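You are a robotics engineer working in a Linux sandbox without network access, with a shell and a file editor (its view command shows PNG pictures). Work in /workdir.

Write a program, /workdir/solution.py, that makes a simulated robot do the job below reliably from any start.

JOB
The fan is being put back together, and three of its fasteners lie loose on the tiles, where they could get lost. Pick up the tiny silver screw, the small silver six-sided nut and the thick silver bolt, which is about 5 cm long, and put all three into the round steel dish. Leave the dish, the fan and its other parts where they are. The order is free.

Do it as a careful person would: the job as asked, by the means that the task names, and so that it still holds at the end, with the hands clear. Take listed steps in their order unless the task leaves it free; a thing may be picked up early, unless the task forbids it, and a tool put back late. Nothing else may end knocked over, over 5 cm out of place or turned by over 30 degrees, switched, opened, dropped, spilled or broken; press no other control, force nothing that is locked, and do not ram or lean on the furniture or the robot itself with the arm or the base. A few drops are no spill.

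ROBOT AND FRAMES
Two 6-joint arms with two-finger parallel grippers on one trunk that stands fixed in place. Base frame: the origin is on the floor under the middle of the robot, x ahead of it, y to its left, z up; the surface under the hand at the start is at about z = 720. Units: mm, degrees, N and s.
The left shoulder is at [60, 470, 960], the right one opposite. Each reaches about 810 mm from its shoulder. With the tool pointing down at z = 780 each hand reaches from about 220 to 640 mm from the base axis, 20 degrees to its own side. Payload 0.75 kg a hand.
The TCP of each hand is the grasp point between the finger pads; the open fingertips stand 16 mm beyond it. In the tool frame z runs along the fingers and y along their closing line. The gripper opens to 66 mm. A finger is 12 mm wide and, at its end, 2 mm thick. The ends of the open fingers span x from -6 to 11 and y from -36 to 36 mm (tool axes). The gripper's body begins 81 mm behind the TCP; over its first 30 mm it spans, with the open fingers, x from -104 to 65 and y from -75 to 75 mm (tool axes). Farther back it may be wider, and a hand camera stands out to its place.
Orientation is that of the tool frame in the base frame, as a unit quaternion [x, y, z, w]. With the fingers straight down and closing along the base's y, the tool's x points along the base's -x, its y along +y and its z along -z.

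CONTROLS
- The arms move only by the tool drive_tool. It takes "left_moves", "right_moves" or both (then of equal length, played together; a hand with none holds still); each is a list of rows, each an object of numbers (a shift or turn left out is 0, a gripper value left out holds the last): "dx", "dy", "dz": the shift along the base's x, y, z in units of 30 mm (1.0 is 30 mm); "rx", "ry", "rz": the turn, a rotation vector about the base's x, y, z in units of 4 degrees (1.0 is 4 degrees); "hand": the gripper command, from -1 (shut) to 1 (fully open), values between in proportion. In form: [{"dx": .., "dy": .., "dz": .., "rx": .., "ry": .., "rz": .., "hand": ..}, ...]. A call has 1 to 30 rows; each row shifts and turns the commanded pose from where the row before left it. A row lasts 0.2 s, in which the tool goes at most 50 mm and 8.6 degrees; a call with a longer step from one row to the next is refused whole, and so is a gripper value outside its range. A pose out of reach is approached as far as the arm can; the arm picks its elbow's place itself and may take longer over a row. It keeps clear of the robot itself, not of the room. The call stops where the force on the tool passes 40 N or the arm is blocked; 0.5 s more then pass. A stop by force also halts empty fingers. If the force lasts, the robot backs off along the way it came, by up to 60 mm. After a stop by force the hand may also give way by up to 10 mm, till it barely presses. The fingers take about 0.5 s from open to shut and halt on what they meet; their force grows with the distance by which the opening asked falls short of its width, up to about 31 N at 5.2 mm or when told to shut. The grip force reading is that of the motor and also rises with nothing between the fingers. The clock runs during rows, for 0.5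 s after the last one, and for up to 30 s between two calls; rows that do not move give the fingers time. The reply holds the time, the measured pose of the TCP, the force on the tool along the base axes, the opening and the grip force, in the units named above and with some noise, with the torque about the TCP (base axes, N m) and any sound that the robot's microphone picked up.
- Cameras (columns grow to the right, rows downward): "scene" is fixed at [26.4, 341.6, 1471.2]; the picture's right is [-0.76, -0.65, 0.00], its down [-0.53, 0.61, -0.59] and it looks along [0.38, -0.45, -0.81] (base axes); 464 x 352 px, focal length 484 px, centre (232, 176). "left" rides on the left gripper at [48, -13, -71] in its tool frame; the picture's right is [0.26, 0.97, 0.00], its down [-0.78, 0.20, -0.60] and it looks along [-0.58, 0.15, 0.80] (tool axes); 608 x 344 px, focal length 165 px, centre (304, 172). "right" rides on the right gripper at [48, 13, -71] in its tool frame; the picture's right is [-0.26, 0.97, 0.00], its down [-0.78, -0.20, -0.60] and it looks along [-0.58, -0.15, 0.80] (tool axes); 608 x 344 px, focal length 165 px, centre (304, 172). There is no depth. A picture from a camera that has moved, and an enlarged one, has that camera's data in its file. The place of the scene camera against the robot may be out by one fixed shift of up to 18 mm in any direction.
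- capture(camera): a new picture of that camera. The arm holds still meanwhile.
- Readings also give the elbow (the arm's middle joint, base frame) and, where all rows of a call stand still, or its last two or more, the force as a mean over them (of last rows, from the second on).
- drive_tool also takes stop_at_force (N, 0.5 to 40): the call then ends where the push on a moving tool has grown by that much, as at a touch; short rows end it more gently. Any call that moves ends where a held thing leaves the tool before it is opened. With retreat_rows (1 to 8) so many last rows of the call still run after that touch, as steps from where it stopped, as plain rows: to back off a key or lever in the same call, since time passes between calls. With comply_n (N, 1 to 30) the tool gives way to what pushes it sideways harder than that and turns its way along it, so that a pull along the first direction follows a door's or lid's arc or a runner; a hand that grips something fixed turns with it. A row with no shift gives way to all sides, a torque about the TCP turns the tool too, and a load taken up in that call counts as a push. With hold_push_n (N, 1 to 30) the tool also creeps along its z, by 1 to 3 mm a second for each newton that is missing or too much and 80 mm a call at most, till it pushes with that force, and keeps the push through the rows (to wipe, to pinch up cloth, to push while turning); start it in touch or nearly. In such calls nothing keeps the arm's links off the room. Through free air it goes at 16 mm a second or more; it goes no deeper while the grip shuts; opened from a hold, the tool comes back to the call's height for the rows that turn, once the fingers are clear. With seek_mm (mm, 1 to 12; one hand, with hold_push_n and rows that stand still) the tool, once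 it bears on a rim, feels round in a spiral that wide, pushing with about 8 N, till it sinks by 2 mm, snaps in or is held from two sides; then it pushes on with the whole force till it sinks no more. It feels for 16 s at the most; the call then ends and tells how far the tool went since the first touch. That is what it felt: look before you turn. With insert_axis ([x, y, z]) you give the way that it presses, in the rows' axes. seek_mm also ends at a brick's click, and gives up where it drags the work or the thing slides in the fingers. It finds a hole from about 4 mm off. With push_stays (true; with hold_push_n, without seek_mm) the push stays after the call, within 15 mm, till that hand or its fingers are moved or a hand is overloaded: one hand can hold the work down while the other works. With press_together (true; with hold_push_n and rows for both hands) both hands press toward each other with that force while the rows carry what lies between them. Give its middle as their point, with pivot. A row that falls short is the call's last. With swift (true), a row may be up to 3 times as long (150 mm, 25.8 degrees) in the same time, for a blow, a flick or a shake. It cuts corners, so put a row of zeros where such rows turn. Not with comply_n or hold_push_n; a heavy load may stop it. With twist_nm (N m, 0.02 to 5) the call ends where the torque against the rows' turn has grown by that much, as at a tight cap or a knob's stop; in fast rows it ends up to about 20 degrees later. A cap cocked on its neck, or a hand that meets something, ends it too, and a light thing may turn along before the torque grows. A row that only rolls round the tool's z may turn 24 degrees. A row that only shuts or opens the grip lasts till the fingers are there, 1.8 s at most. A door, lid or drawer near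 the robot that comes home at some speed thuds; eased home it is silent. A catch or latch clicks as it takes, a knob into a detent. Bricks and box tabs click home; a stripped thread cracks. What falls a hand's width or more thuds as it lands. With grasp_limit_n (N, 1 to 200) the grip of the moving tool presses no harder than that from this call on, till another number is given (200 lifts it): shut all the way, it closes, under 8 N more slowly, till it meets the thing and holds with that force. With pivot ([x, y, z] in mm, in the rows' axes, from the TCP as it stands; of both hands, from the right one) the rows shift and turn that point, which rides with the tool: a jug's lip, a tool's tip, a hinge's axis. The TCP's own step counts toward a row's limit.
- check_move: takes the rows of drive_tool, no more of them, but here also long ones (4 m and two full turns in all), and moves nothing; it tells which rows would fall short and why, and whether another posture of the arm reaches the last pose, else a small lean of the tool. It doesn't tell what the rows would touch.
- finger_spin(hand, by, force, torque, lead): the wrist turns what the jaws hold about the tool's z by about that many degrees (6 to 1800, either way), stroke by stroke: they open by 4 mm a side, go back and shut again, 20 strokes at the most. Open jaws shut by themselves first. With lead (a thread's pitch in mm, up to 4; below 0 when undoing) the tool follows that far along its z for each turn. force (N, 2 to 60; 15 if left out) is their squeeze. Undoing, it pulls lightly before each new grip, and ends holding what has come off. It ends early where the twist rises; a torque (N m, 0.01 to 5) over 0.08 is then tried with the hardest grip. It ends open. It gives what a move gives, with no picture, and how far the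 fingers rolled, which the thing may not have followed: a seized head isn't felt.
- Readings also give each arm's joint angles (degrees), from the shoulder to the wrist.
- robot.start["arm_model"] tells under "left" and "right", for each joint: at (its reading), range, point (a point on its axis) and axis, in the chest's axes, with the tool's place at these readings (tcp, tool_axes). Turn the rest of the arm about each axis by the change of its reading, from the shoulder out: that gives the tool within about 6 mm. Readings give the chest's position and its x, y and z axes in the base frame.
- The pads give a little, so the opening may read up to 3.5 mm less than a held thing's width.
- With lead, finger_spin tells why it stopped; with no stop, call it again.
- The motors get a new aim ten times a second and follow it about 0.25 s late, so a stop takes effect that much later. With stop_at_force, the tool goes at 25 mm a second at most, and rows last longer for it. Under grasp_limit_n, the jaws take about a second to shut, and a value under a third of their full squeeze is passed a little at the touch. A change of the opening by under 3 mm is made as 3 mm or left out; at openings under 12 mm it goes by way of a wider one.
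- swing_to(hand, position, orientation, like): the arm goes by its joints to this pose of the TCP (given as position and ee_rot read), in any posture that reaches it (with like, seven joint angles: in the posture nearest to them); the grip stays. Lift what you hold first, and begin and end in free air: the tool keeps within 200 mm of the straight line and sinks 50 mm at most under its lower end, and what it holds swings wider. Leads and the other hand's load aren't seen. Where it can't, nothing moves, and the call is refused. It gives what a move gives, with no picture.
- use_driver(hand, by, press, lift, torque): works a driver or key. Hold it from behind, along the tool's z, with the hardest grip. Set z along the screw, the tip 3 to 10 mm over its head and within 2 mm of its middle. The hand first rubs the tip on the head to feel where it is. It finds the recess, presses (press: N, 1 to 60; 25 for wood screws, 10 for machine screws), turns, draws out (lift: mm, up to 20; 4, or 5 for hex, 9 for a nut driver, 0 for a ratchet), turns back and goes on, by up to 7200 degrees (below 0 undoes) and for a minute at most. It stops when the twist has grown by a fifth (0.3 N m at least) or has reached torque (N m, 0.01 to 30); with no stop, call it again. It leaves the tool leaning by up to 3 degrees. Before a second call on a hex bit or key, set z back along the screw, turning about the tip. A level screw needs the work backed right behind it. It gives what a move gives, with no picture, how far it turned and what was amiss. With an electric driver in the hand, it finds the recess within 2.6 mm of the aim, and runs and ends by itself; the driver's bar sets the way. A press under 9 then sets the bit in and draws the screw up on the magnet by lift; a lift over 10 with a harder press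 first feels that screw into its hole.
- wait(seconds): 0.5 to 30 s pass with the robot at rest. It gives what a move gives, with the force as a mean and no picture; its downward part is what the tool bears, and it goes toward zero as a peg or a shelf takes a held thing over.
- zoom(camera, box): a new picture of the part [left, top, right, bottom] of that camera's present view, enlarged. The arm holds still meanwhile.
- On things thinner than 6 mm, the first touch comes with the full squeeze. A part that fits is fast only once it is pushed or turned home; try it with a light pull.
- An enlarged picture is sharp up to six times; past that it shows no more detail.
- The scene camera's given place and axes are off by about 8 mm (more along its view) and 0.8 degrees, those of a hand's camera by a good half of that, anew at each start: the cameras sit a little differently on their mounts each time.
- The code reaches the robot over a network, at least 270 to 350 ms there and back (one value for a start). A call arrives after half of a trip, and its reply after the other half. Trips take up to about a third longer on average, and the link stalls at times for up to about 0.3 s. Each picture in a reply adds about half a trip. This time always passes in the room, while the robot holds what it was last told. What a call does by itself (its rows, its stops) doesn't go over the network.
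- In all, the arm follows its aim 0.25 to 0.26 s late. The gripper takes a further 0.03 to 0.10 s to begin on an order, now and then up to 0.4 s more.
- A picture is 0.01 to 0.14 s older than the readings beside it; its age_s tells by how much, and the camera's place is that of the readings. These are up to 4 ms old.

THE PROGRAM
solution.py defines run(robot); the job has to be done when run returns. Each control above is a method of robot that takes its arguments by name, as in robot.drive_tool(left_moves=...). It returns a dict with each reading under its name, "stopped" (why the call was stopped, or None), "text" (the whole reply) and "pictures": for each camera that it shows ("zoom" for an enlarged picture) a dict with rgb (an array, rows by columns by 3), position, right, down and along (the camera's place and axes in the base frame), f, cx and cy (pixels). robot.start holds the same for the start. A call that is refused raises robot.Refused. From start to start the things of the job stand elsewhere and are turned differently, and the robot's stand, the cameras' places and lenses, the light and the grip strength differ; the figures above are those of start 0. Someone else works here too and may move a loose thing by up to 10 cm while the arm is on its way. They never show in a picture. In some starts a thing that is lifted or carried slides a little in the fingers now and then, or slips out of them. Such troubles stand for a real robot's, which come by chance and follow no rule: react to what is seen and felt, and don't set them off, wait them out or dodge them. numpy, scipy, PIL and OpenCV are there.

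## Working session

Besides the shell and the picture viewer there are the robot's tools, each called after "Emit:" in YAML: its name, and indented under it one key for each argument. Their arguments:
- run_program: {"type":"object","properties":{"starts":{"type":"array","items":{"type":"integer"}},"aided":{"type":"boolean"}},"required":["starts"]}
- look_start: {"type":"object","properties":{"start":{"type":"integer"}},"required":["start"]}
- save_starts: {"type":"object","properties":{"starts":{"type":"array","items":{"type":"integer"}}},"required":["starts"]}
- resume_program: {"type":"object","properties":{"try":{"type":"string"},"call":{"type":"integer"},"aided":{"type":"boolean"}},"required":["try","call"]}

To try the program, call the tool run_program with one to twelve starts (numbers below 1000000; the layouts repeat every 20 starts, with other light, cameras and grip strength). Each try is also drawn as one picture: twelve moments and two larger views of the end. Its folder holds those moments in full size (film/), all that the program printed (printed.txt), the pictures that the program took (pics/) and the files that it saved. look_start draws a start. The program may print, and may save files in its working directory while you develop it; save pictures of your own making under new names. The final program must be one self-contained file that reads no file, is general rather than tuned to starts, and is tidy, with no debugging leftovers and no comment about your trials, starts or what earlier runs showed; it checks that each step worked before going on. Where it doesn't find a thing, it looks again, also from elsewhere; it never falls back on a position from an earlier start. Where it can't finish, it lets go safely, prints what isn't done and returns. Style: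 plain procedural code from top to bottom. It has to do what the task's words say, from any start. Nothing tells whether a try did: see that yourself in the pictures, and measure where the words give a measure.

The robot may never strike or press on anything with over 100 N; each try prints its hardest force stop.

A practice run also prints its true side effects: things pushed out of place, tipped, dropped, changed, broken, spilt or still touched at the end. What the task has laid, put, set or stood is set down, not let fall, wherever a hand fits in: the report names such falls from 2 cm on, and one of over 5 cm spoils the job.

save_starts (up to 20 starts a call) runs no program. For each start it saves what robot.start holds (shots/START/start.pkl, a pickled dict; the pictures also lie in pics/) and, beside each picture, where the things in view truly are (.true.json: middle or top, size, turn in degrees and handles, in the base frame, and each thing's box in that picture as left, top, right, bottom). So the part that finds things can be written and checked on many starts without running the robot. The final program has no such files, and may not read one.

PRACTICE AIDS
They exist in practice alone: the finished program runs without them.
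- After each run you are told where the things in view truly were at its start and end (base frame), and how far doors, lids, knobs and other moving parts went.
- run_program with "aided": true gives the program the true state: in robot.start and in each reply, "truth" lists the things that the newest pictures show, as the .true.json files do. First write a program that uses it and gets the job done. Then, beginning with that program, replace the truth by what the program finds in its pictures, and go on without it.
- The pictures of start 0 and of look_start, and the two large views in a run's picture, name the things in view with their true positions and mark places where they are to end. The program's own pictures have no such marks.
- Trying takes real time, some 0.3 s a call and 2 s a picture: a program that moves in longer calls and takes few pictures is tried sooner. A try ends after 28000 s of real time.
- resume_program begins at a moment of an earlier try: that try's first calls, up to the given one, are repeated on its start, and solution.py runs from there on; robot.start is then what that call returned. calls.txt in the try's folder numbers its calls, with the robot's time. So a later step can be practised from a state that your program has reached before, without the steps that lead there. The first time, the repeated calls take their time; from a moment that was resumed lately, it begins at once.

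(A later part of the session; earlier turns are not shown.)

Emit:
run_program:
  starts: [412,413,414,415,416,417,418,419,81235,640813,27456,903377]

```text
start 412: the program ran to its end; ended at 394 s after 278 calls; force stops 0; side effects: none; picture: runs/030_start412/film.png
truly, at the start (base frame, mm): plate screw middle [405.0, 110.0, 722.0], turned -90.0 degrees; steel parts dish middle [324.0, -28.0, 741.0], turned 31.0 degrees; pivot nut middle [518.0, 153.0, 723.0], turned -79.0 degrees; pivot bolt middle [363.0, -200.0, 725.0], turned -90.0 degrees; speed knob middle [576.0, 0.0, 737.0], turned -50.0 degrees; cross-head screwdriver middle [725.0, -194.0, 733.0], turned 93.0 degrees; mains cord middle [700.0, -230.0, 731.0]; front guard middle [793.0, 79.0, 930.0], turned 18.0 degrees
truly, at the end (base frame, mm): plate screw middle [298.0, -20.0, 737.0], turned -83.0 degrees; steel parts dish middle [324.0, -28.0, 741.0], turned 31.0 degrees; pivot nut middle [331.0, 1.0, 737.0], turned 176.0 degrees; pivot bolt middle [335.0, -52.0, 739.0], turned -88.0 degrees
truly, parts that move: fan rotor turns from 0 (shut) to 360 (open) degrees: 0 at the start, 0 to 0 on the way, 0 at the end; swivel neck turns from -40 (shut) to 40 (open) degrees: -24.6 at the start, -24.6 to -24.6 on the way, -24.6 at the end
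the nut went out of sight
the nut is not where it was seen
The nut is in the dish.
The screw is in the dish.
The bolt is in the dish.

start 413: the program ran to its end; ended at 311 s after 238 calls; force stops 0; side effects: none; picture: runs/030_start413/film.png
truly, at the start (base frame, mm): steel parts dish middle [314.0, 15.0, 741.0], turned -148.0 degrees; pivot nut middle [314.0, 265.0, 723.0], turned -73.0 degrees; pivot bolt middle [363.0, -150.0, 725.0], turned -90.0 degrees; cross-head screwdriver middle [725.0, -144.0, 733.0], turned 93.0 degrees
truly, at the end (base frame, mm): plate screw middle [295.0, 10.0, 737.0], turned -94.0 degrees; steel parts dish middle [314.0, 15.0, 741.0], turned -148.0 degrees; pivot nut middle [334.0, 30.0, 737.0], turned -53.0 degrees; pivot bolt middle [312.0, -18.0, 740.0], turned -106.0 degrees
truly, parts that move: fan rotor turns from 0 (shut) to 360 (open) degrees: 0 at the start, 0 to 0 on the way, 0 at the end
The nut is in the dish.
The screw is in the dish.
The bolt is in the dish.

start 414: the program ran to its end; ended at 292 s after 215 calls; force stops 0; side effects: none; picture: runs/030_start414/film.png
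truly, at the start (base frame, mm): steel parts dish middle [365.0, 21.0, 741.0], turned -14.0 degrees; pivot nut middle [398.0, 294.0, 723.0], turned -117.0 degrees; pivot bolt middle [363.0, -150.0, 725.0], turned -90.0 degrees; speed knob middle [576.0, 50.0, 737.0], turned -50.0 degrees; cross-head screwdriver middle [725.0, -144.0, 733.0], turned 93.0 degrees; mains cord middle [700.0, -180.0, 731.0]
truly, at the end (base frame, mm): plate screw middle [351.0, 11.0, 737.0], turned -86.0 degrees; steel parts dish middle [365.0, 21.0, 741.0], turned -14.0 degrees; pivot nut middle [390.0, 36.0, 737.0], turned -120.0 degrees; pivot bolt middle [351.0, 30.0, 739.0], turned -93.0 degrees
truly, parts that move: fan rotor turns from 0 (shut) to 360 (open) degrees: 0 at the start, 0 to 0 on the way, 0 at the end
The nut is in the dish.
The screw is in the dish.
The bolt is in the dish.

start 415: the program ran to its end; ended at 268 s after 200 calls; force stops 0; side effects: none; picture: runs/030_start415/film.png
truly, at the start (base frame, mm): steel parts dish middle [320.0, 4.0, 741.0], turned -112.0 degrees; pivot nut middle [382.0, 127.0, 723.0], turned -25.0 degrees; pivot bolt middle [363.0, -150.0, 725.0], turned -90.0 degrees; speed knob middle [576.0, 50.0, 737.0], turned -50.0 degrees; front guard middle [793.0, 129.0, 930.0], turned 18.0 degrees; cross-head screwdriver middle [725.0, -144.0, 733.0], turned 93.0 degrees; fan rotor middle [815.0, 128.0, 899.0], turned to 0.0 degrees (shut 0.0, open 360.0)
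truly, at the end (base frame, mm): plate screw middle [306.0, -7.0, 737.0], turned -82.0 degrees; steel parts dish middle [320.0, 4.0, 741.0], turned -112.0 degrees; pivot nut middle [345.0, 18.0, 737.0], turned 1.0 degrees; pivot bolt middle [328.0, -31.0, 739.0], turned -93.0 degrees
truly, parts that move: fan rotor turns from 0 (shut) to 360 (open) degrees: 0 at the start, 0 to 0 on the way, 0 at the end
The nut is in the dish.
The screw is in the dish.
The bolt is in the dish.

start 416: the program ran to its end; ended at 336 s after 247 calls; force stops 0; side effects: none; picture: runs/030_start416/film.png
truly, at the start (base frame, mm): steel parts dish middle [374.0, 3.0, 741.0], turned 96.0 degrees; pivot nut middle [563.0, 190.0, 723.0], turned -141.0 degrees; pivot bolt middle [413.0, -200.0, 725.0], turned -90.0 degrees
truly, at the end (base frame, mm): plate screw middle [353.0, 2.0, 737.0], turned -98.0 degrees; steel parts dish middle [374.0, 3.0, 741.0], turned 97.0 degrees; pivot nut middle [388.0, 35.0, 737.0], turned -119.0 degrees; pivot bolt middle [380.0, -35.0, 739.0], turned -92.0 degrees
truly, parts that move: fan rotor turns from 0 (shut) to 360 (open) degrees: 0 at the start, 0 to 0 on the way, 0 at the end
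The nut is in the dish.
The screw is in the dish.
The bolt is in the dish.

start 417: the program ran to its end; ended at 332 s after 242 calls; force stops 0; side effects: none; picture: runs/030_start417/film.png
truly, at the start (base frame, mm): steel parts dish middle [306.0, -20.0, 741.0], turned -52.0 degrees; pivot nut middle [316.0, 278.0, 723.0], turned -4.0 degrees; pivot bolt middle [363.0, -150.0, 725.0], turned -90.0 degrees; speed knob middle [576.0, 50.0, 737.0], turned -50.0 degrees; front guard middle [793.0, 129.0, 930.0], turned 18.0 degrees
truly, at the end (base frame, mm): plate screw middle [290.0, -25.0, 737.0], turned -101.0 degrees; steel parts dish middle [306.0, -20.0, 741.0], turned -52.0 degrees; pivot nut middle [328.0, -12.0, 737.0], turned 0.0 degrees; pivot bolt middle [297.0, -56.0, 740.0], turned -112.0 degrees
truly, parts that move: fan rotor turns from 0 (shut) to 360 (open) degrees: 0 at the start, 0 to 0 on the way, 0 at the end
The nut is in the dish.
The screw is in the dish.
The bolt is in the dish.

start 418: the program ran to its end; ended at 300 s after 223 calls; force stops 0; side effects: none; picture: runs/030_start418/film.png
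truly, at the start (base frame, mm): steel parts dish middle [382.0, -3.0, 741.0], turned 113.0 degrees; pivot nut middle [458.0, 163.0, 723.0], turned -127.0 degrees; pivot bolt middle [363.0, -150.0, 725.0], turned -90.0 degrees; speed knob middle [576.0, 50.0, 737.0], turned -50.0 degrees; cross-head screwdriver middle [725.0, -144.0, 733.0], turned 93.0 degrees; mains cord middle [700.0, -180.0, 731.0]; front guard middle [793.0, 129.0, 930.0], turned 18.0 degrees
truly, at the end (base frame, mm): plate screw middle [399.0, 20.0, 737.0], turned -96.0 degrees; steel parts dish middle [382.0, -3.0, 741.0], turned 113.0 degrees; pivot nut middle [362.0, 24.0, 737.0], turned -123.0 degrees; pivot bolt middle [379.0, -38.0, 740.0], turned -91.0 degrees
truly, parts that move: fan rotor turns from 0 (shut) to 360 (open) degrees: 0 at the start, 0 to 0 on the way, 0 at the end
The nut is in the dish.
The screw is in the dish.
The bolt is in the dish.

start 419: the program ran to its end; ended at 317 s after 248 calls; force stops 0; side effects: none; picture: runs/030_start419/film.png
truly, at the start (base frame, mm): steel parts dish middle [330.0, 65.0, 741.0], turned 17.0 degrees; pivot nut middle [480.0, 322.0, 723.0], turned 168.0 degrees; pivot bolt middle [363.0, -100.0, 725.0], turned -90.0 degrees; speed knob middle [576.0, 100.0, 737.0], turned -50.0 degrees; front guard middle [793.0, 179.0, 930.0], turned 18.0 degrees; fan rotor middle [815.0, 178.0, 899.0], turned to 0.0 degrees (shut 0.0, open 360.0)
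truly, at the end (base frame, mm): plate screw middle [307.0, 73.0, 737.0], turned -94.0 degrees; steel parts dish middle [330.0, 66.0, 741.0], turned 17.0 degrees; pivot nut middle [355.0, 70.0, 737.0], turned 177.0 degrees; pivot bolt middle [326.0, 37.0, 740.0], turned -57.0 degrees; speed knob middle [576.0, 100.0, 737.0], turned -50.0 degrees
truly, parts that move: fan rotor turns from 0 (shut) to 360 (open) degrees: 0 at the start, 0 to 0 on the way, 0 at the end
The nut is in the dish.
The screw is in the dish.
The bolt is in the dish.

start 81235: the program ran to its end; ended at 279 s after 207 calls; force stops 0; side effects: none; picture: runs/030_start81235/film.png
truly, at the start (base frame, mm): steel parts dish middle [320.0, 4.0, 741.0], turned -112.0 degrees; pivot nut middle [382.0, 127.0, 723.0], turned -25.0 degrees; pivot bolt middle [363.0, -150.0, 725.0], turned -90.0 degrees; speed knob middle [576.0, 50.0, 737.0], turned -50.0 degrees; front guard middle [793.0, 129.0, 930.0], turned 18.0 degrees; fan rotor middle [815.0, 128.0, 899.0], turned to 0.0 degrees (shut 0.0, open 360.0)
truly, at the end (base frame, mm): plate screw middle [302.0, -8.0, 737.0], turned -84.0 degrees; steel parts dish middle [320.0, 4.0, 741.0], turned -112.0 degrees; pivot nut middle [343.0, 15.0, 737.0], turned 1.0 degrees; pivot bolt middle [302.0, 13.0, 740.0], turned -93.0 degrees
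truly, parts that move: fan rotor turns from 0 (shut) to 360 (open) degrees: 0 at the start, 0 to 0 on the way, 0 at the end
The nut is in the dish.
The screw is in the dish.
The bolt is in the dish.

start 640813: the program ran to its end; ended at 303 s after 224 calls; force stops 0; side effects: none; picture: runs/030_start640813/film.png
truly, at the start (base frame, mm): steel parts dish middle [314.0, 15.0, 741.0], turned -148.0 degrees; pivot nut middle [314.0, 265.0, 723.0], turned -73.0 degrees; pivot bolt middle [363.0, -150.0, 725.0], turned -90.0 degrees; front guard middle [793.0, 129.0, 930.0], turned 18.0 degrees; speed knob middle [576.0, 50.0, 737.0], turned -50.0 degrees; fan rotor middle [815.0, 128.0, 899.0], turned to 0.0 degrees (shut 0.0, open 360.0)
truly, at the end (base frame, mm): plate screw middle [285.0, 21.0, 737.0], turned -84.0 degrees; steel parts dish middle [314.0, 15.0, 741.0], turned -148.0 degrees; pivot nut middle [341.0, 26.0, 737.0], turned -53.0 degrees; pivot bolt middle [307.0, -23.0, 740.0], turned -92.0 degrees
truly, parts that move: fan rotor turns from 0 (shut) to 360 (open) degrees: 0 at the start, 0 to 0 on the way, 0 at the end
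The nut is in the dish.
The screw is in the dish.
The bolt is in the dish.

start 27456: the program ran to its end; ended at 364 s after 267 calls; force stops 0; side effects: none; picture: runs/030_start27456/film.png
truly, at the start (base frame, mm): steel parts dish middle [374.0, 3.0, 741.0], turned 96.0 degrees; pivot nut middle [563.0, 190.0, 723.0], turned -141.0 degrees; pivot bolt middle [413.0, -200.0, 725.0], turned -90.0 degrees; speed knob middle [626.0, 0.0, 737.0], turned -50.0 degrees
truly, at the end (base frame, mm): plate screw middle [351.0, 0.0, 737.0], turned -87.0 degrees; steel parts dish middle [374.0, 3.0, 741.0], turned 97.0 degrees; pivot nut middle [390.0, 24.0, 737.0], turned -120.0 degrees; pivot bolt middle [382.0, -27.0, 740.0], turned -94.0 degrees
truly, parts that move: fan rotor turns from 0 (shut) to 360 (open) degrees: 0 at the start, 0 to 0 on the way, 0 at the end
the nut went out of sight
the nut is not where it was seen
The nut is in the dish.
The screw is in the dish.
The bolt is in the dish.

start 903377: the program ran to its end; ended at 351 s after 250 calls; force stops 0; side effects: none; picture: runs/030_start903377/film.png
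truly, at the start (base frame, mm): plate screw middle [405.0, 160.0, 722.0], turned -90.0 degrees; steel parts dish middle [306.0, -20.0, 741.0], turned -52.0 degrees; pivot nut middle [316.0, 278.0, 723.0], turned -4.0 degrees; pivot bolt middle [363.0, -150.0, 725.0], turned -90.0 degrees; speed knob middle [576.0, 50.0, 737.0], turned -50.0 degrees; front guard middle [793.0, 129.0, 930.0], turned 18.0 degrees; cross-head screwdriver middle [725.0, -144.0, 733.0], turned 93.0 degrees; fan rotor middle [815.0, 128.0, 899.0], turned to 0.0 degrees (shut 0.0, open 360.0); swing cord toggle middle [661.0, -200.0, 725.0], turned -98.0 degrees
truly, at the end (base frame, mm): plate screw middle [288.0, -25.0, 737.0], turned -92.0 degrees; steel parts dish middle [306.0, -20.0, 741.0], turned -52.0 degrees; pivot nut middle [328.0, -8.0, 737.0], turned 0.0 degrees; pivot bolt middle [290.0, -7.0, 739.0], turned -95.0 degrees
truly, parts that move: fan rotor turns from 0 (shut) to 360 (open) degrees: 0 at the start, 0 to 0 on the way, 0 at the end
The nut is in the dish.
The screw is in the dish.
The bolt is in the dish.
```

View /workdir/runs/029_start406/film.png

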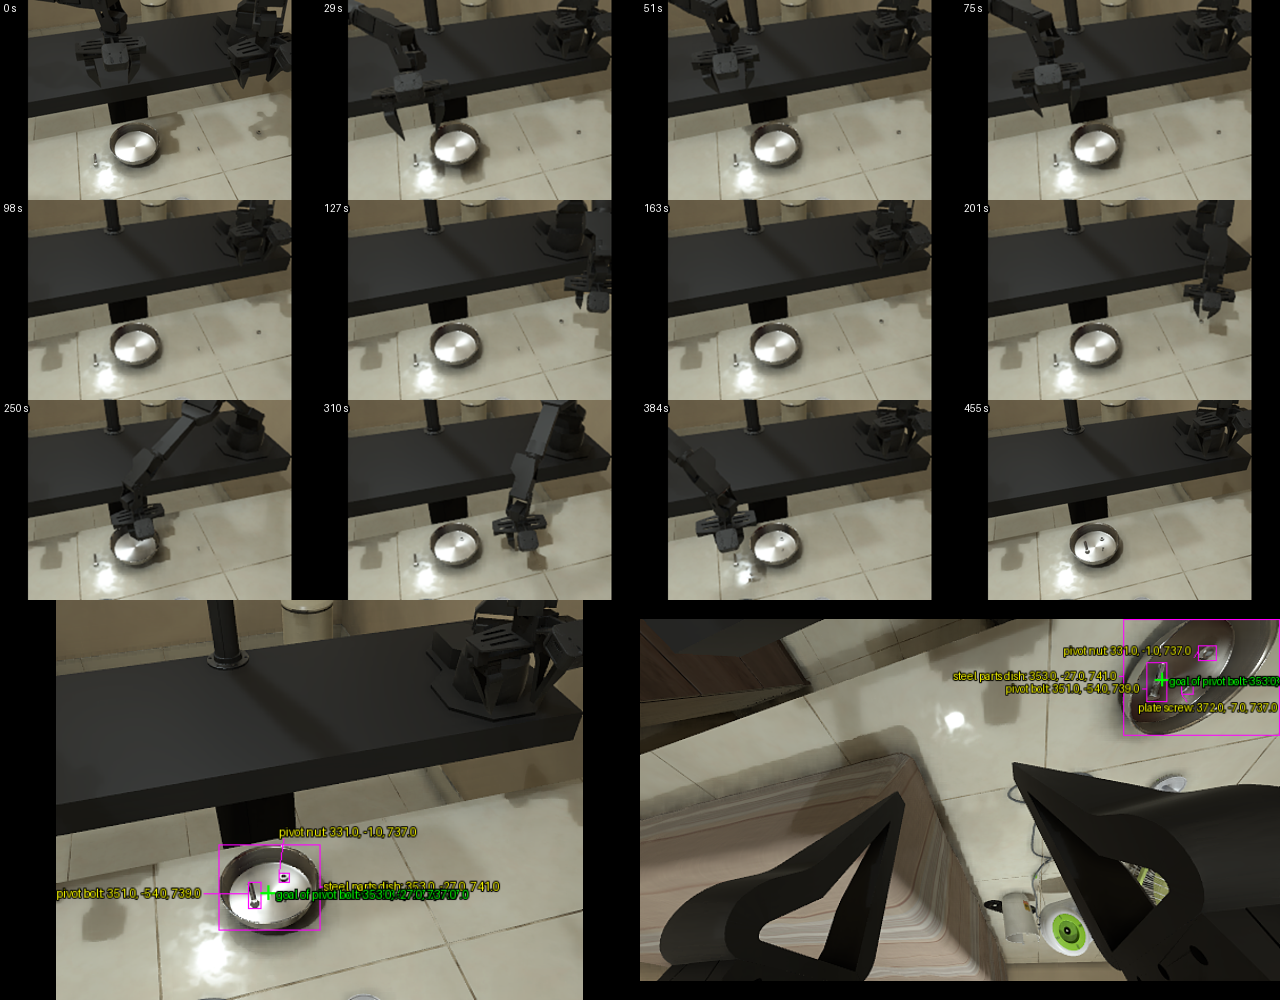

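Emit:
run_program:
  starts: [5020,5021,5022,5023,5024,5025,5026,5027,5028,5029,5030,5031]

```text
start 5020: the program ran to its end; ended at 350 s after 253 calls; force stops 0; side effects: none; picture: runs/031_start5020/film.png
truly, at the start (base frame, mm): steel parts dish middle [381.0, 12.0, 741.0], turned -136.0 degrees; pivot nut middle [376.0, 225.0, 723.0], turned -20.0 degrees; pivot bolt middle [413.0, -150.0, 725.0], turned -90.0 degrees; speed knob middle [626.0, 50.0, 737.0], turned -50.0 degrees
truly, at the end (base frame, mm): plate screw middle [364.0, 11.0, 737.0], turned -95.0 degrees; steel parts dish middle [381.0, 12.0, 741.0], turned -136.0 degrees; pivot nut middle [392.0, 35.0, 737.0], turned -2.0 degrees; pivot bolt middle [392.0, -16.0, 740.0], turned -90.0 degrees
truly, parts that move: fan rotor turns from 0 (shut) to 360 (open) degrees: 0 at the start, 0 to 0 on the way, 0 at the end
the nut went out of sight
the nut is not where it was seen
The nut is in the dish.
The screw is in the dish.
The bolt is in the dish.

start 5021: the program ran to its end; ended at 292 s after 205 calls; force stops 0; side effects: none; picture: runs/031_start5021/film.png
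truly, at the start (base frame, mm): steel parts dish middle [372.0, -25.0, 741.0], turned 85.0 degrees; pivot nut middle [464.0, 184.0, 723.0], turned 173.0 degrees; pivot bolt middle [413.0, -150.0, 725.0], turned -90.0 degrees; speed knob middle [626.0, 50.0, 737.0], turned -50.0 degrees
truly, at the end (base frame, mm): plate screw middle [348.0, -18.0, 737.0], turned -87.0 degrees; steel parts dish middle [372.0, -25.0, 741.0], turned 85.0 degrees; pivot nut middle [361.0, 11.0, 737.0], turned 121.0 degrees; pivot bolt middle [389.0, -45.0, 739.0], turned -87.0 degrees
truly, parts that move: fan rotor turns from 0 (shut) to 360 (open) degrees: 0 at the start, 0 to 0 on the way, 0 at the end
The nut is in the dish.
The screw is in the dish.
The bolt is in the dish.

start 5022: the program ran to its end; ended at 333 s after 242 calls; force stops 0; side effects: none; picture: runs/031_start5022/film.png
truly, at the start (base frame, mm): steel parts dish middle [310.0, -10.0, 741.0], turned -108.0 degrees; pivot nut middle [529.0, 360.0, 723.0], turned 6.0 degrees; pivot bolt middle [363.0, -150.0, 725.0], turned -90.0 degrees; front guard middle [793.0, 129.0, 930.0], turned 18.0 degrees; speed knob middle [576.0, 50.0, 737.0], turned -50.0 degrees
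truly, at the end (base frame, mm): plate screw middle [299.0, -19.0, 737.0], turned -83.0 degrees; steel parts dish middle [310.0, -10.0, 741.0], turned -108.0 degrees; pivot nut middle [327.0, 8.0, 737.0], turned -4.0 degrees; pivot bolt middle [310.0, -44.0, 739.0], turned -96.0 degrees
truly, parts that move: fan rotor turns from 0 (shut) to 360 (open) degrees: 0 at the start, 0 to 0 on the way, 0 at the end
The nut is in the dish.
The screw is in the dish.
The bolt is in the dish.

start 5023: the program ran to its end; ended at 278 s after 197 calls; force stops 0; side effects: none; picture: runs/031_start5023/film.png
truly, at the start (base frame, mm): steel parts dish middle [317.0, -15.0, 741.0], turned -10.0 degrees; pivot nut middle [451.0, 186.0, 723.0], turned 98.0 degrees; pivot bolt middle [363.0, -150.0, 725.0], turned -90.0 degrees; speed knob middle [576.0, 50.0, 737.0], turned -50.0 degrees; front guard middle [793.0, 129.0, 930.0], turned 18.0 degrees; cross-head screwdriver middle [725.0, -144.0, 733.0], turned 93.0 degrees; fan rotor middle [815.0, 128.0, 899.0], turned to 0.0 degrees (shut 0.0, open 360.0); mains cord middle [700.0, -180.0, 731.0]
truly, at the end (base frame, mm): plate screw middle [301.0, -25.0, 737.0], turned -84.0 degrees; steel parts dish middle [317.0, -15.0, 741.0], turned -10.0 degrees; pivot nut middle [336.0, -1.0, 737.0], turned 119.0 degrees; pivot bolt middle [302.0, -3.0, 739.0], turned -77.0 degrees
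truly, parts that move: fan rotor turns from 0 (shut) to 360 (open) degrees: 0 at the start, 0 to 0 on the way, 0 at the end
The nut is in the dish.
The screw is in the dish.
The bolt is in the dish.

start 5024: the program ran to its end; ended at 280 s after 210 calls; force stops 0; side effects: none; picture: runs/031_start5024/film.png
truly, at the start (base frame, mm): steel parts dish middle [373.0, -6.0, 741.0], turned -180.0 degrees; pivot nut middle [505.0, 237.0, 723.0], turned -1.0 degrees; pivot bolt middle [413.0, -100.0, 725.0], turned -90.0 degrees; cross-head screwdriver middle [775.0, -94.0, 733.0], turned 93.0 degrees; mains cord middle [750.0, -130.0, 731.0]; front guard middle [843.0, 179.0, 930.0], turned 18.0 degrees
truly, at the end (base frame, mm): steel parts dish middle [373.0, -6.0, 741.0], turned -180.0 degrees; pivot nut middle [369.0, 28.0, 737.0], turned -2.0 degrees; pivot bolt middle [402.0, -29.0, 740.0], turned -91.0 degrees
truly, parts that move: fan rotor turns from 0 (shut) to 360 (open) degrees: 0 at the start, 0 to 0 on the way, 0 at the end
The nut is in the dish.
The screw is in the dish.
The bolt is in the dish.

start 5025: the program ran to its end; ended at 340 s after 256 calls; force stops 0; side effects: none; picture: runs/031_start5025/film.png
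truly, at the start (base frame, mm): steel parts dish middle [422.0, 1.0, 741.0], turned 82.0 degrees; pivot nut middle [523.0, 314.0, 723.0], turned -27.0 degrees; pivot bolt middle [413.0, -150.0, 725.0], turned -90.0 degrees; speed knob middle [626.0, 50.0, 737.0], turned -50.0 degrees; front guard middle [843.0, 129.0, 930.0], turned 18.0 degrees
truly, at the end (base frame, mm): plate screw middle [395.0, 4.0, 737.0], turned -57.0 degrees; steel parts dish middle [422.0, 1.0, 741.0], turned 82.0 degrees; pivot nut middle [417.0, 28.0, 737.0], turned 58.0 degrees; pivot bolt middle [422.0, -39.0, 739.0], turned -87.0 degrees
truly, parts that move: fan rotor turns from 0 (shut) to 360 (open) degrees: 0 at the start, 0 to 0 on the way, 0 at the end
The nut is in the dish.
The screw is in the dish.
The bolt is in the dish.

start 5026: the program ran to its end; ended at 318 s after 236 calls; force stops 0; side effects: none; picture: runs/031_start5026/film.png
truly, at the start (base frame, mm): steel parts dish middle [353.0, -27.0, 741.0], turned 158.0 degrees; pivot nut middle [395.0, 371.0, 723.0], turned -30.0 degrees; pivot bolt middle [363.0, -150.0, 725.0], turned -90.0 degrees; speed knob middle [576.0, 50.0, 737.0], turned -50.0 degrees; front guard middle [793.0, 129.0, 930.0], turned 18.0 degrees; cross-head screwdriver middle [725.0, -144.0, 733.0], turned 93.0 degrees
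truly, at the end (base frame, mm): plate screw middle [324.0, -19.0, 737.0], turned -69.0 degrees; steel parts dish middle [353.0, -27.0, 741.0], turned 158.0 degrees; pivot nut middle [358.0, -1.0, 737.0], turned 2.0 degrees; pivot bolt middle [359.0, -52.0, 739.0], turned -89.0 degrees
truly, parts that move: fan rotor turns from 0 (shut) to 360 (open) degrees: 0 at the start, 0 to 0 on the way, 0 at the end
The nut is in the dish.
The screw is in the dish.
The bolt is in the dish.

start 5027: the program ran to its end; ended at 326 s after 252 calls; force stops 0; side effects: none; picture: runs/031_start5027/film.png
truly, at the start (base frame, mm): steel parts dish middle [386.0, -75.0, 741.0], turned 16.0 degrees; pivot nut middle [434.0, 168.0, 723.0], turned 100.0 degrees; pivot bolt middle [413.0, -200.0, 725.0], turned -90.0 degrees; speed knob middle [626.0, 0.0, 737.0], turned -50.0 degrees
truly, at the end (base frame, mm): plate screw middle [399.0, -47.0, 737.0], turned -119.0 degrees; steel parts dish middle [386.0, -75.0, 741.0], turned 16.0 degrees; pivot nut middle [358.0, -51.0, 737.0], turned 90.0 degrees; pivot bolt middle [379.0, -115.0, 739.0], turned -87.0 degrees
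truly, parts that move: fan rotor turns from 0 (shut) to 360 (open) degrees: 0 at the start, 0 to 0 on the way, 0 at the end
the nut went out of sight
the nut is not where it was seen
The nut is in the dish.
The screw is in the dish.
The bolt is in the dish.

start 5028: the program ran to its end; ended at 365 s after 277 calls; force stops 0; side effects: none; picture: runs/031_start5028/film.png
truly, at the start (base frame, mm): steel parts dish middle [366.0, -33.0, 741.0], turned -101.0 degrees; pivot nut middle [449.0, 240.0, 723.0], turned 27.0 degrees; pivot bolt middle [413.0, -200.0, 725.0], turned -90.0 degrees; speed knob middle [626.0, 0.0, 737.0], turned -50.0 degrees
truly, at the end (base frame, mm): plate screw middle [388.0, -6.0, 737.0], turned -95.0 degrees; steel parts dish middle [366.0, -33.0, 741.0], turned -101.0 degrees; pivot nut middle [351.0, -6.0, 737.0], turned 59.0 degrees; pivot bolt middle [358.0, -64.0, 739.0], turned -91.0 degrees
truly, parts that move: fan rotor turns from 0 (shut) to 360 (open) degrees: 0 at the start, 0 to 0 on the way, 0 at the end
the nut went out of sight
the nut is not where it was seen
The nut is in the dish.
The screw is in the dish.
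The bolt is in the dish.

start 5029: the program ran to its end; ended at 276 s after 206 calls; force stops 0; side effects: none; picture: runs/031_start5029/film.png
truly, at the start (base frame, mm): steel parts dish middle [377.0, 45.0, 741.0], turned 123.0 degrees; pivot nut middle [435.0, 260.0, 723.0], turned 129.0 degrees; pivot bolt middle [363.0, -100.0, 725.0], turned -90.0 degrees; front guard middle [793.0, 179.0, 930.0], turned 18.0 degrees; speed knob middle [576.0, 100.0, 737.0], turned -50.0 degrees; cross-head screwdriver middle [725.0, -94.0, 733.0], turned 93.0 degrees; fan rotor middle [815.0, 178.0, 899.0], turned to 0.0 degrees (shut 0.0, open 360.0)
truly, at the end (base frame, mm): plate screw middle [362.0, 34.0, 737.0], turned -87.0 degrees; steel parts dish middle [377.0, 45.0, 741.0], turned 123.0 degrees; pivot nut middle [402.0, 60.0, 737.0], turned 115.0 degrees; pivot bolt middle [374.0, 56.0, 739.0], turned -46.0 degrees; speed knob middle [576.0, 100.0, 737.0], turned -50.0 degrees
truly, parts that move: fan rotor turns from 0 (shut) to 360 (open) degrees: 0 at the start, 0 to 0 on the way, 0 at the end
The nut is in the dish.
The screw is in the dish.
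The bolt is in the dish.

start 5030: the program ran to its end; ended at 276 s after 206 calls; force stops 0; side effects: none; picture: runs/031_start5030/film.png
truly, at the start (base frame, mm): steel parts dish middle [304.0, -21.0, 741.0], turned 171.0 degrees; pivot nut middle [444.0, 262.0, 723.0], turned -176.0 degrees; pivot bolt middle [363.0, -200.0, 725.0], turned -90.0 degrees; speed knob middle [576.0, 0.0, 737.0], turned -50.0 degrees; cross-head screwdriver middle [725.0, -194.0, 733.0], turned 93.0 degrees; mains cord middle [700.0, -230.0, 731.0]
truly, at the end (base frame, mm): plate screw middle [286.0, -23.0, 737.0], turned -92.0 degrees; steel parts dish middle [304.0, -21.0, 741.0], turned 171.0 degrees; pivot nut middle [313.0, 10.0, 737.0], turned -176.0 degrees; pivot bolt middle [313.0, -59.0, 739.0], turned -90.0 degrees
truly, parts that move: fan rotor turns from 0 (shut) to 360 (open) degrees: 0 at the start, 0 to 0 on the way, 0 at the end
The nut is in the dish.
The screw is in the dish.
The bolt is in the dish.

start 5031: the program ran to its end; ended at 283 s after 223 calls; force stops 0; side effects: none; picture: runs/031_start5031/film.png
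truly, at the start (base frame, mm): steel parts dish middle [315.0, -27.0, 741.0], turned 76.0 degrees; pivot nut middle [354.0, 141.0, 723.0], turned -3.0 degrees; pivot bolt middle [363.0, -150.0, 725.0], turned -90.0 degrees; speed knob middle [576.0, 50.0, 737.0], turned -50.0 degrees; cross-head screwdriver middle [725.0, -144.0, 733.0], turned 93.0 degrees
truly, at the end (base frame, mm): plate screw middle [290.0, -20.0, 737.0], turned -97.0 degrees; steel parts dish middle [315.0, -27.0, 741.0], turned 76.0 degrees; pivot nut middle [332.0, -7.0, 737.0], turned 2.0 degrees; pivot bolt middle [314.0, -57.0, 739.0], turned -87.0 degrees
truly, parts that move: fan rotor turns from 0 (shut) to 360 (open) degrees: 0 at the start, 0 to 0 on the way, 0 at the end
The nut is in the dish.
The screw is in the dish.
The bolt is in the dish.
```

Emit:
run_program:
  starts: [5032,5033,5034,5035,5036,5037,5038,5039,77715,188755,345619,512347]

```text
start 5032: the program ran to its end; ended at 331 s after 242 calls; force stops 0; side effects: none; picture: runs/032_start5032/film.png
truly, at the start (base frame, mm): steel parts dish middle [324.0, -28.0, 741.0], turned 31.0 degrees; pivot nut middle [518.0, 153.0, 723.0], turned -79.0 degrees; pivot bolt middle [363.0, -200.0, 725.0], turned -90.0 degrees; speed knob middle [576.0, 0.0, 737.0], turned -50.0 degrees; front guard middle [793.0, 79.0, 930.0], turned 18.0 degrees
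truly, at the end (base frame, mm): plate screw middle [295.0, -18.0, 737.0], turned -82.0 degrees; steel parts dish middle [324.0, -28.0, 741.0], turned 31.0 degrees; pivot nut middle [336.0, -11.0, 737.0], turned -63.0 degrees; pivot bolt middle [322.0, -57.0, 739.0], turned -88.0 degrees
truly, parts that move: fan rotor turns from 0 (shut) to 360 (open) degrees: 0 at the start, 0 to 0 on the way, 0 at the end
The nut is in the dish.
The screw is in the dish.
The bolt is in the dish.

start 5033: the program ran to its end; ended at 307 s after 220 calls; force stops 0; side effects: none; picture: runs/032_start5033/film.png
truly, at the start (base frame, mm): steel parts dish middle [314.0, 15.0, 741.0], turned -148.0 degrees; pivot nut middle [314.0, 265.0, 723.0], turned -73.0 degrees; pivot bolt middle [363.0, -150.0, 725.0], turned -90.0 degrees
truly, at the end (base frame, mm): plate screw middle [285.0, 25.0, 737.0], turned -84.0 degrees; steel parts dish middle [314.0, 15.0, 741.0], turned -148.0 degrees; pivot nut middle [343.0, 32.0, 737.0], turned -52.0 degrees; pivot bolt middle [308.0, -25.0, 740.0], turned -92.0 degrees
truly, parts that move: fan rotor turns from 0 (shut) to 360 (open) degrees: 0 at the start, 0 to 0 on the way, 0 at the end
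The nut is in the dish.
The screw is in the dish.
The bolt is in the dish.

start 5034: the program ran to its end; ended at 317 s after 229 calls; force stops 0; side effects: none; picture: runs/032_start5034/film.png
truly, at the start (base frame, mm): steel parts dish middle [365.0, 21.0, 741.0], turned -14.0 degrees; pivot nut middle [398.0, 294.0, 723.0], turned -117.0 degrees; pivot bolt middle [363.0, -150.0, 725.0], turned -90.0 degrees; speed knob middle [576.0, 50.0, 737.0], turned -50.0 degrees; cross-head screwdriver middle [725.0, -144.0, 733.0], turned 93.0 degrees; front guard middle [793.0, 129.0, 930.0], turned 18.0 degrees
truly, at the end (base frame, mm): plate screw middle [342.0, 25.0, 737.0], turned -83.0 degrees; steel parts dish middle [365.0, 21.0, 741.0], turned -14.0 degrees; pivot nut middle [384.0, 34.0, 737.0], turned -121.0 degrees; pivot bolt middle [358.0, -18.0, 739.0], turned -93.0 degrees
truly, parts that move: fan rotor turns from 0 (shut) to 360 (open) degrees: 0 at the start, 0 to 0 on the way, 0 at the end
The nut is in the dish.
The screw is in the dish.
The bolt is in the dish.

start 5035: the program ran to its end; ended at 298 s after 214 calls; force stops 0; side effects: none; picture: runs/032_start5035/film.png
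truly, at the start (base frame, mm): steel parts dish middle [320.0, 4.0, 741.0], turned -112.0 degrees; pivot nut middle [382.0, 127.0, 723.0], turned -25.0 degrees; pivot bolt middle [363.0, -150.0, 725.0], turned -90.0 degrees; speed knob middle [576.0, 50.0, 737.0], turned -50.0 degrees
truly, at the end (base frame, mm): plate screw middle [356.0, -43.0, 737.0], turned -125.0 degrees; steel parts dish middle [339.0, -60.0, 741.0], turned -115.0 degrees; pivot nut middle [324.0, -36.0, 737.0], turned -28.0 degrees; pivot bolt middle [332.0, -94.0, 740.0], turned -97.0 degrees
truly, parts that move: fan rotor turns from 0 (shut) to 360 (open) degrees: 0 at the start, 0 to 0 on the way, 0 at the end
The nut is in the dish.
The screw is in the dish.
The bolt is in the dish.

start 5036: the program ran to its end; ended at 349 s after 257 calls; force stops 0; side effects: none; picture: runs/032_start5036/film.png
truly, at the start (base frame, mm): steel parts dish middle [374.0, 3.0, 741.0], turned 96.0 degrees; pivot nut middle [563.0, 190.0, 723.0], turned -141.0 degrees; pivot bolt middle [413.0, -200.0, 725.0], turned -90.0 degrees; speed knob middle [626.0, 0.0, 737.0], turned -50.0 degrees
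truly, at the end (base frame, mm): plate screw middle [355.0, 1.0, 737.0], turned -87.0 degrees; steel parts dish middle [374.0, 3.0, 741.0], turned 97.0 degrees; pivot nut middle [388.0, 28.0, 737.0], turned -59.0 degrees; pivot bolt middle [379.0, -30.0, 739.0], turned -92.0 degrees
truly, parts that move: fan rotor turns from 0 (shut) to 360 (open) degrees: 0 at the start, 0 to 0 on the way, 0 at the end
The nut is in the dish.
The screw is in the dish.
The bolt is in the dish.

start 5037: the program ran to its end; ended at 369 s after 272 calls; force stops 0; side effects: none; picture: runs/032_start5037/film.png
truly, at the start (base frame, mm): steel parts dish middle [306.0, -20.0, 741.0], turned -52.0 degrees; pivot nut middle [316.0, 278.0, 723.0], turned -4.0 degrees; pivot bolt middle [363.0, -150.0, 725.0], turned -90.0 degrees; speed knob middle [576.0, 50.0, 737.0], turned -50.0 degrees; front guard middle [793.0, 129.0, 930.0], turned 18.0 degrees
truly, at the end (base frame, mm): plate screw middle [286.0, -25.0, 737.0], turned -102.0 degrees; steel parts dish middle [306.0, -20.0, 741.0], turned -52.0 degrees; pivot nut middle [324.0, -7.0, 737.0], turned 60.0 degrees; pivot bolt middle [276.0, 21.0, 740.0], turned -53.0 degrees
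truly, parts that move: fan rotor turns from 0 (shut) to 360 (open) degrees: 0 at the start, 0 to 0 on the way, 0 at the end
the nut went out of sight
the nut is not where it was seen
The nut is in the dish.
The screw is in the dish.
The bolt is in the dish.

start 5038: the program ran to its end; ended at 312 s after 231 calls; force stops 0; side effects: none; picture: runs/032_start5038/film.png
truly, at the start (base frame, mm): steel parts dish middle [382.0, -3.0, 741.0], turned 113.0 degrees; pivot nut middle [458.0, 163.0, 723.0], turned -127.0 degrees; pivot bolt middle [363.0, -150.0, 725.0], turned -90.0 degrees; speed knob middle [576.0, 50.0, 737.0], turned -50.0 degrees
truly, at the end (base frame, mm): plate screw middle [358.0, -5.0, 737.0], turned -84.0 degrees; steel parts dish middle [382.0, -3.0, 741.0], turned 113.0 degrees; pivot nut middle [377.0, 28.0, 737.0], turned -123.0 degrees; pivot bolt middle [382.0, -36.0, 739.0], turned -92.0 degrees
truly, parts that move: fan rotor turns from 0 (shut) to 360 (open) degrees: 0 at the start, 0 to 0 on the way, 0 at the end
The nut is in the dish.
The screw is in the dish.
The bolt is in the dish.

start 5039: the program ran to its end; ended at 358 s after 266 calls; force stops 0; side effects: none; picture: runs/032_start5039/film.png
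truly, at the start (base frame, mm): plate screw middle [405.0, 210.0, 722.0], turned -90.0 degrees; steel parts dish middle [330.0, 65.0, 741.0], turned 17.0 degrees; pivot nut middle [480.0, 322.0, 723.0], turned 168.0 degrees; pivot bolt middle [363.0, -100.0, 725.0], turned -90.0 degrees; speed knob middle [576.0, 100.0, 737.0], turned -50.0 degrees; cross-head screwdriver middle [725.0, -94.0, 733.0], turned 93.0 degrees; mains cord middle [700.0, -130.0, 731.0]
truly, at the end (base frame, mm): plate screw middle [307.0, 72.0, 737.0], turned -91.0 degrees; steel parts dish middle [330.0, 65.0, 741.0], turned 17.0 degrees; pivot nut middle [349.0, 69.0, 737.0], turned 178.0 degrees; pivot bolt middle [323.0, 39.0, 740.0], turned -57.0 degrees; speed knob middle [576.0, 100.0, 737.0], turned -50.0 degrees
truly, parts that move: fan rotor turns from 0 (shut) to 360 (open) degrees: 0 at the start, 0 to 0 on the way, 0 at the end
the nut went out of sight
the nut is not where it was seen
The nut is in the dish.
The screw is in the dish.
The bolt is in the dish.

start 77715: the program ran to its end; ended at 415 s after 302 calls; force stops 0; side effects: none; picture: runs/032_start77715/film.png
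truly, at the start (base frame, mm): steel parts dish middle [320.0, 4.0, 741.0], turned -112.0 degrees; pivot nut middle [382.0, 127.0, 723.0], turned -25.0 degrees; pivot bolt middle [363.0, -150.0, 725.0], turned -90.0 degrees; cross-head screwdriver middle [725.0, -144.0, 733.0], turned 93.0 degrees
truly, at the end (base frame, mm): plate screw middle [346.0, 23.0, 737.0], turned -81.0 degrees; steel parts dish middle [367.0, 35.0, 741.0], turned -116.0 degrees; pivot nut middle [385.0, 35.0, 737.0], turned 63.0 degrees; pivot bolt middle [350.0, 51.0, 740.0], turned -69.0 degrees
truly, parts that move: fan rotor turns from 0 (shut) to 360 (open) degrees: 0 at the start, 0 to 0 on the way, 0 at the end
the dish has come in the way
the dish has come in the way
the dish has come in the way
the dish has come in the way
the dish has come in the way
the dish has come in the way
The nut is in the dish.
The screw is in the dish.
The bolt is in the dish.

start 188755: the program ran to its end; ended at 268 s after 204 calls; force stops 0; side effects: none; picture: runs/032_start188755/film.png
truly, at the start (base frame, mm): steel parts dish middle [320.0, 4.0, 741.0], turned -112.0 degrees; pivot nut middle [382.0, 127.0, 723.0], turned -25.0 degrees; pivot bolt middle [363.0, -150.0, 725.0], turned -90.0 degrees; speed knob middle [576.0, 50.0, 737.0], turned -50.0 degrees; front guard middle [793.0, 129.0, 930.0], turned 18.0 degrees; cross-head screwdriver middle [725.0, -144.0, 733.0], turned 93.0 degrees; fan rotor middle [815.0, 128.0, 899.0], turned to 0.0 degrees (shut 0.0, open 360.0)
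truly, at the end (base frame, mm): plate screw middle [299.0, -5.0, 737.0], turned -82.0 degrees; steel parts dish middle [320.0, 4.0, 741.0], turned -112.0 degrees; pivot nut middle [337.0, 15.0, 737.0], turned 1.0 degrees; pivot bolt middle [301.0, 10.0, 739.0], turned -78.0 degrees
truly, parts that move: fan rotor turns from 0 (shut) to 360 (open) degrees: 0 at the start, 0 to 0 on the way, 0 at the end
The nut is in the dish.
The screw is in the dish.
The bolt is in the dish.

start 345619: the program ran to its end; ended at 318 s after 243 calls; force stops 0; side effects: none; picture: runs/032_start345619/film.png
truly, at the start (base frame, mm): plate screw middle [405.0, 210.0, 722.0], turned -90.0 degrees; steel parts dish middle [330.0, 65.0, 741.0], turned 17.0 degrees; pivot nut middle [480.0, 322.0, 723.0], turned 168.0 degrees; pivot bolt middle [363.0, -100.0, 725.0], turned -90.0 degrees; speed knob middle [576.0, 100.0, 737.0], turned -50.0 degrees; cross-head screwdriver middle [725.0, -94.0, 733.0], turned 93.0 degrees; mains cord middle [700.0, -130.0, 731.0]
truly, at the end (base frame, mm): plate screw middle [305.0, 70.0, 737.0], turned 110.0 degrees; steel parts dish middle [330.0, 65.0, 741.0], turned 17.0 degrees; pivot nut middle [355.0, 70.0, 737.0], turned 176.0 degrees; pivot bolt middle [322.0, 38.0, 740.0], turned -58.0 degrees; speed knob middle [576.0, 100.0, 737.0], turned -50.0 degrees
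truly, parts that move: fan rotor turns from 0 (shut) to 360 (open) degrees: 0 at the start, 0 to 0 on the way, 0 at the end
The nut is in the dish.
The screw is in the dish.
The bolt is in the dish.

start 512347: the program ran to its end; ended at 338 s after 240 calls; force stops 0; side effects: none; picture: runs/032_start512347/film.png
truly, at the start (base frame, mm): steel parts dish middle [386.0, -75.0, 741.0], turned 16.0 degrees; pivot nut middle [434.0, 168.0, 723.0], turned 100.0 degrees; pivot bolt middle [413.0, -200.0, 725.0], turned -90.0 degrees; speed knob middle [626.0, 0.0, 737.0], turned -50.0 degrees
truly, at the end (base frame, mm): plate screw middle [417.0, -56.0, 737.0], turned -87.0 degrees; steel parts dish middle [386.0, -75.0, 741.0], turned 16.0 degrees; pivot nut middle [372.0, -48.0, 737.0], turned 73.0 degrees; pivot bolt middle [379.0, -118.0, 740.0], turned -87.0 degrees
truly, parts that move: fan rotor turns from 0 (shut) to 360 (open) degrees: 0 at the start, 0 to 0 on the way, 0 at the end
the nut went out of sight
the nut is not where it was seen
The nut is in the dish.
The screw is in the dish.
The bolt is in the dish.
```

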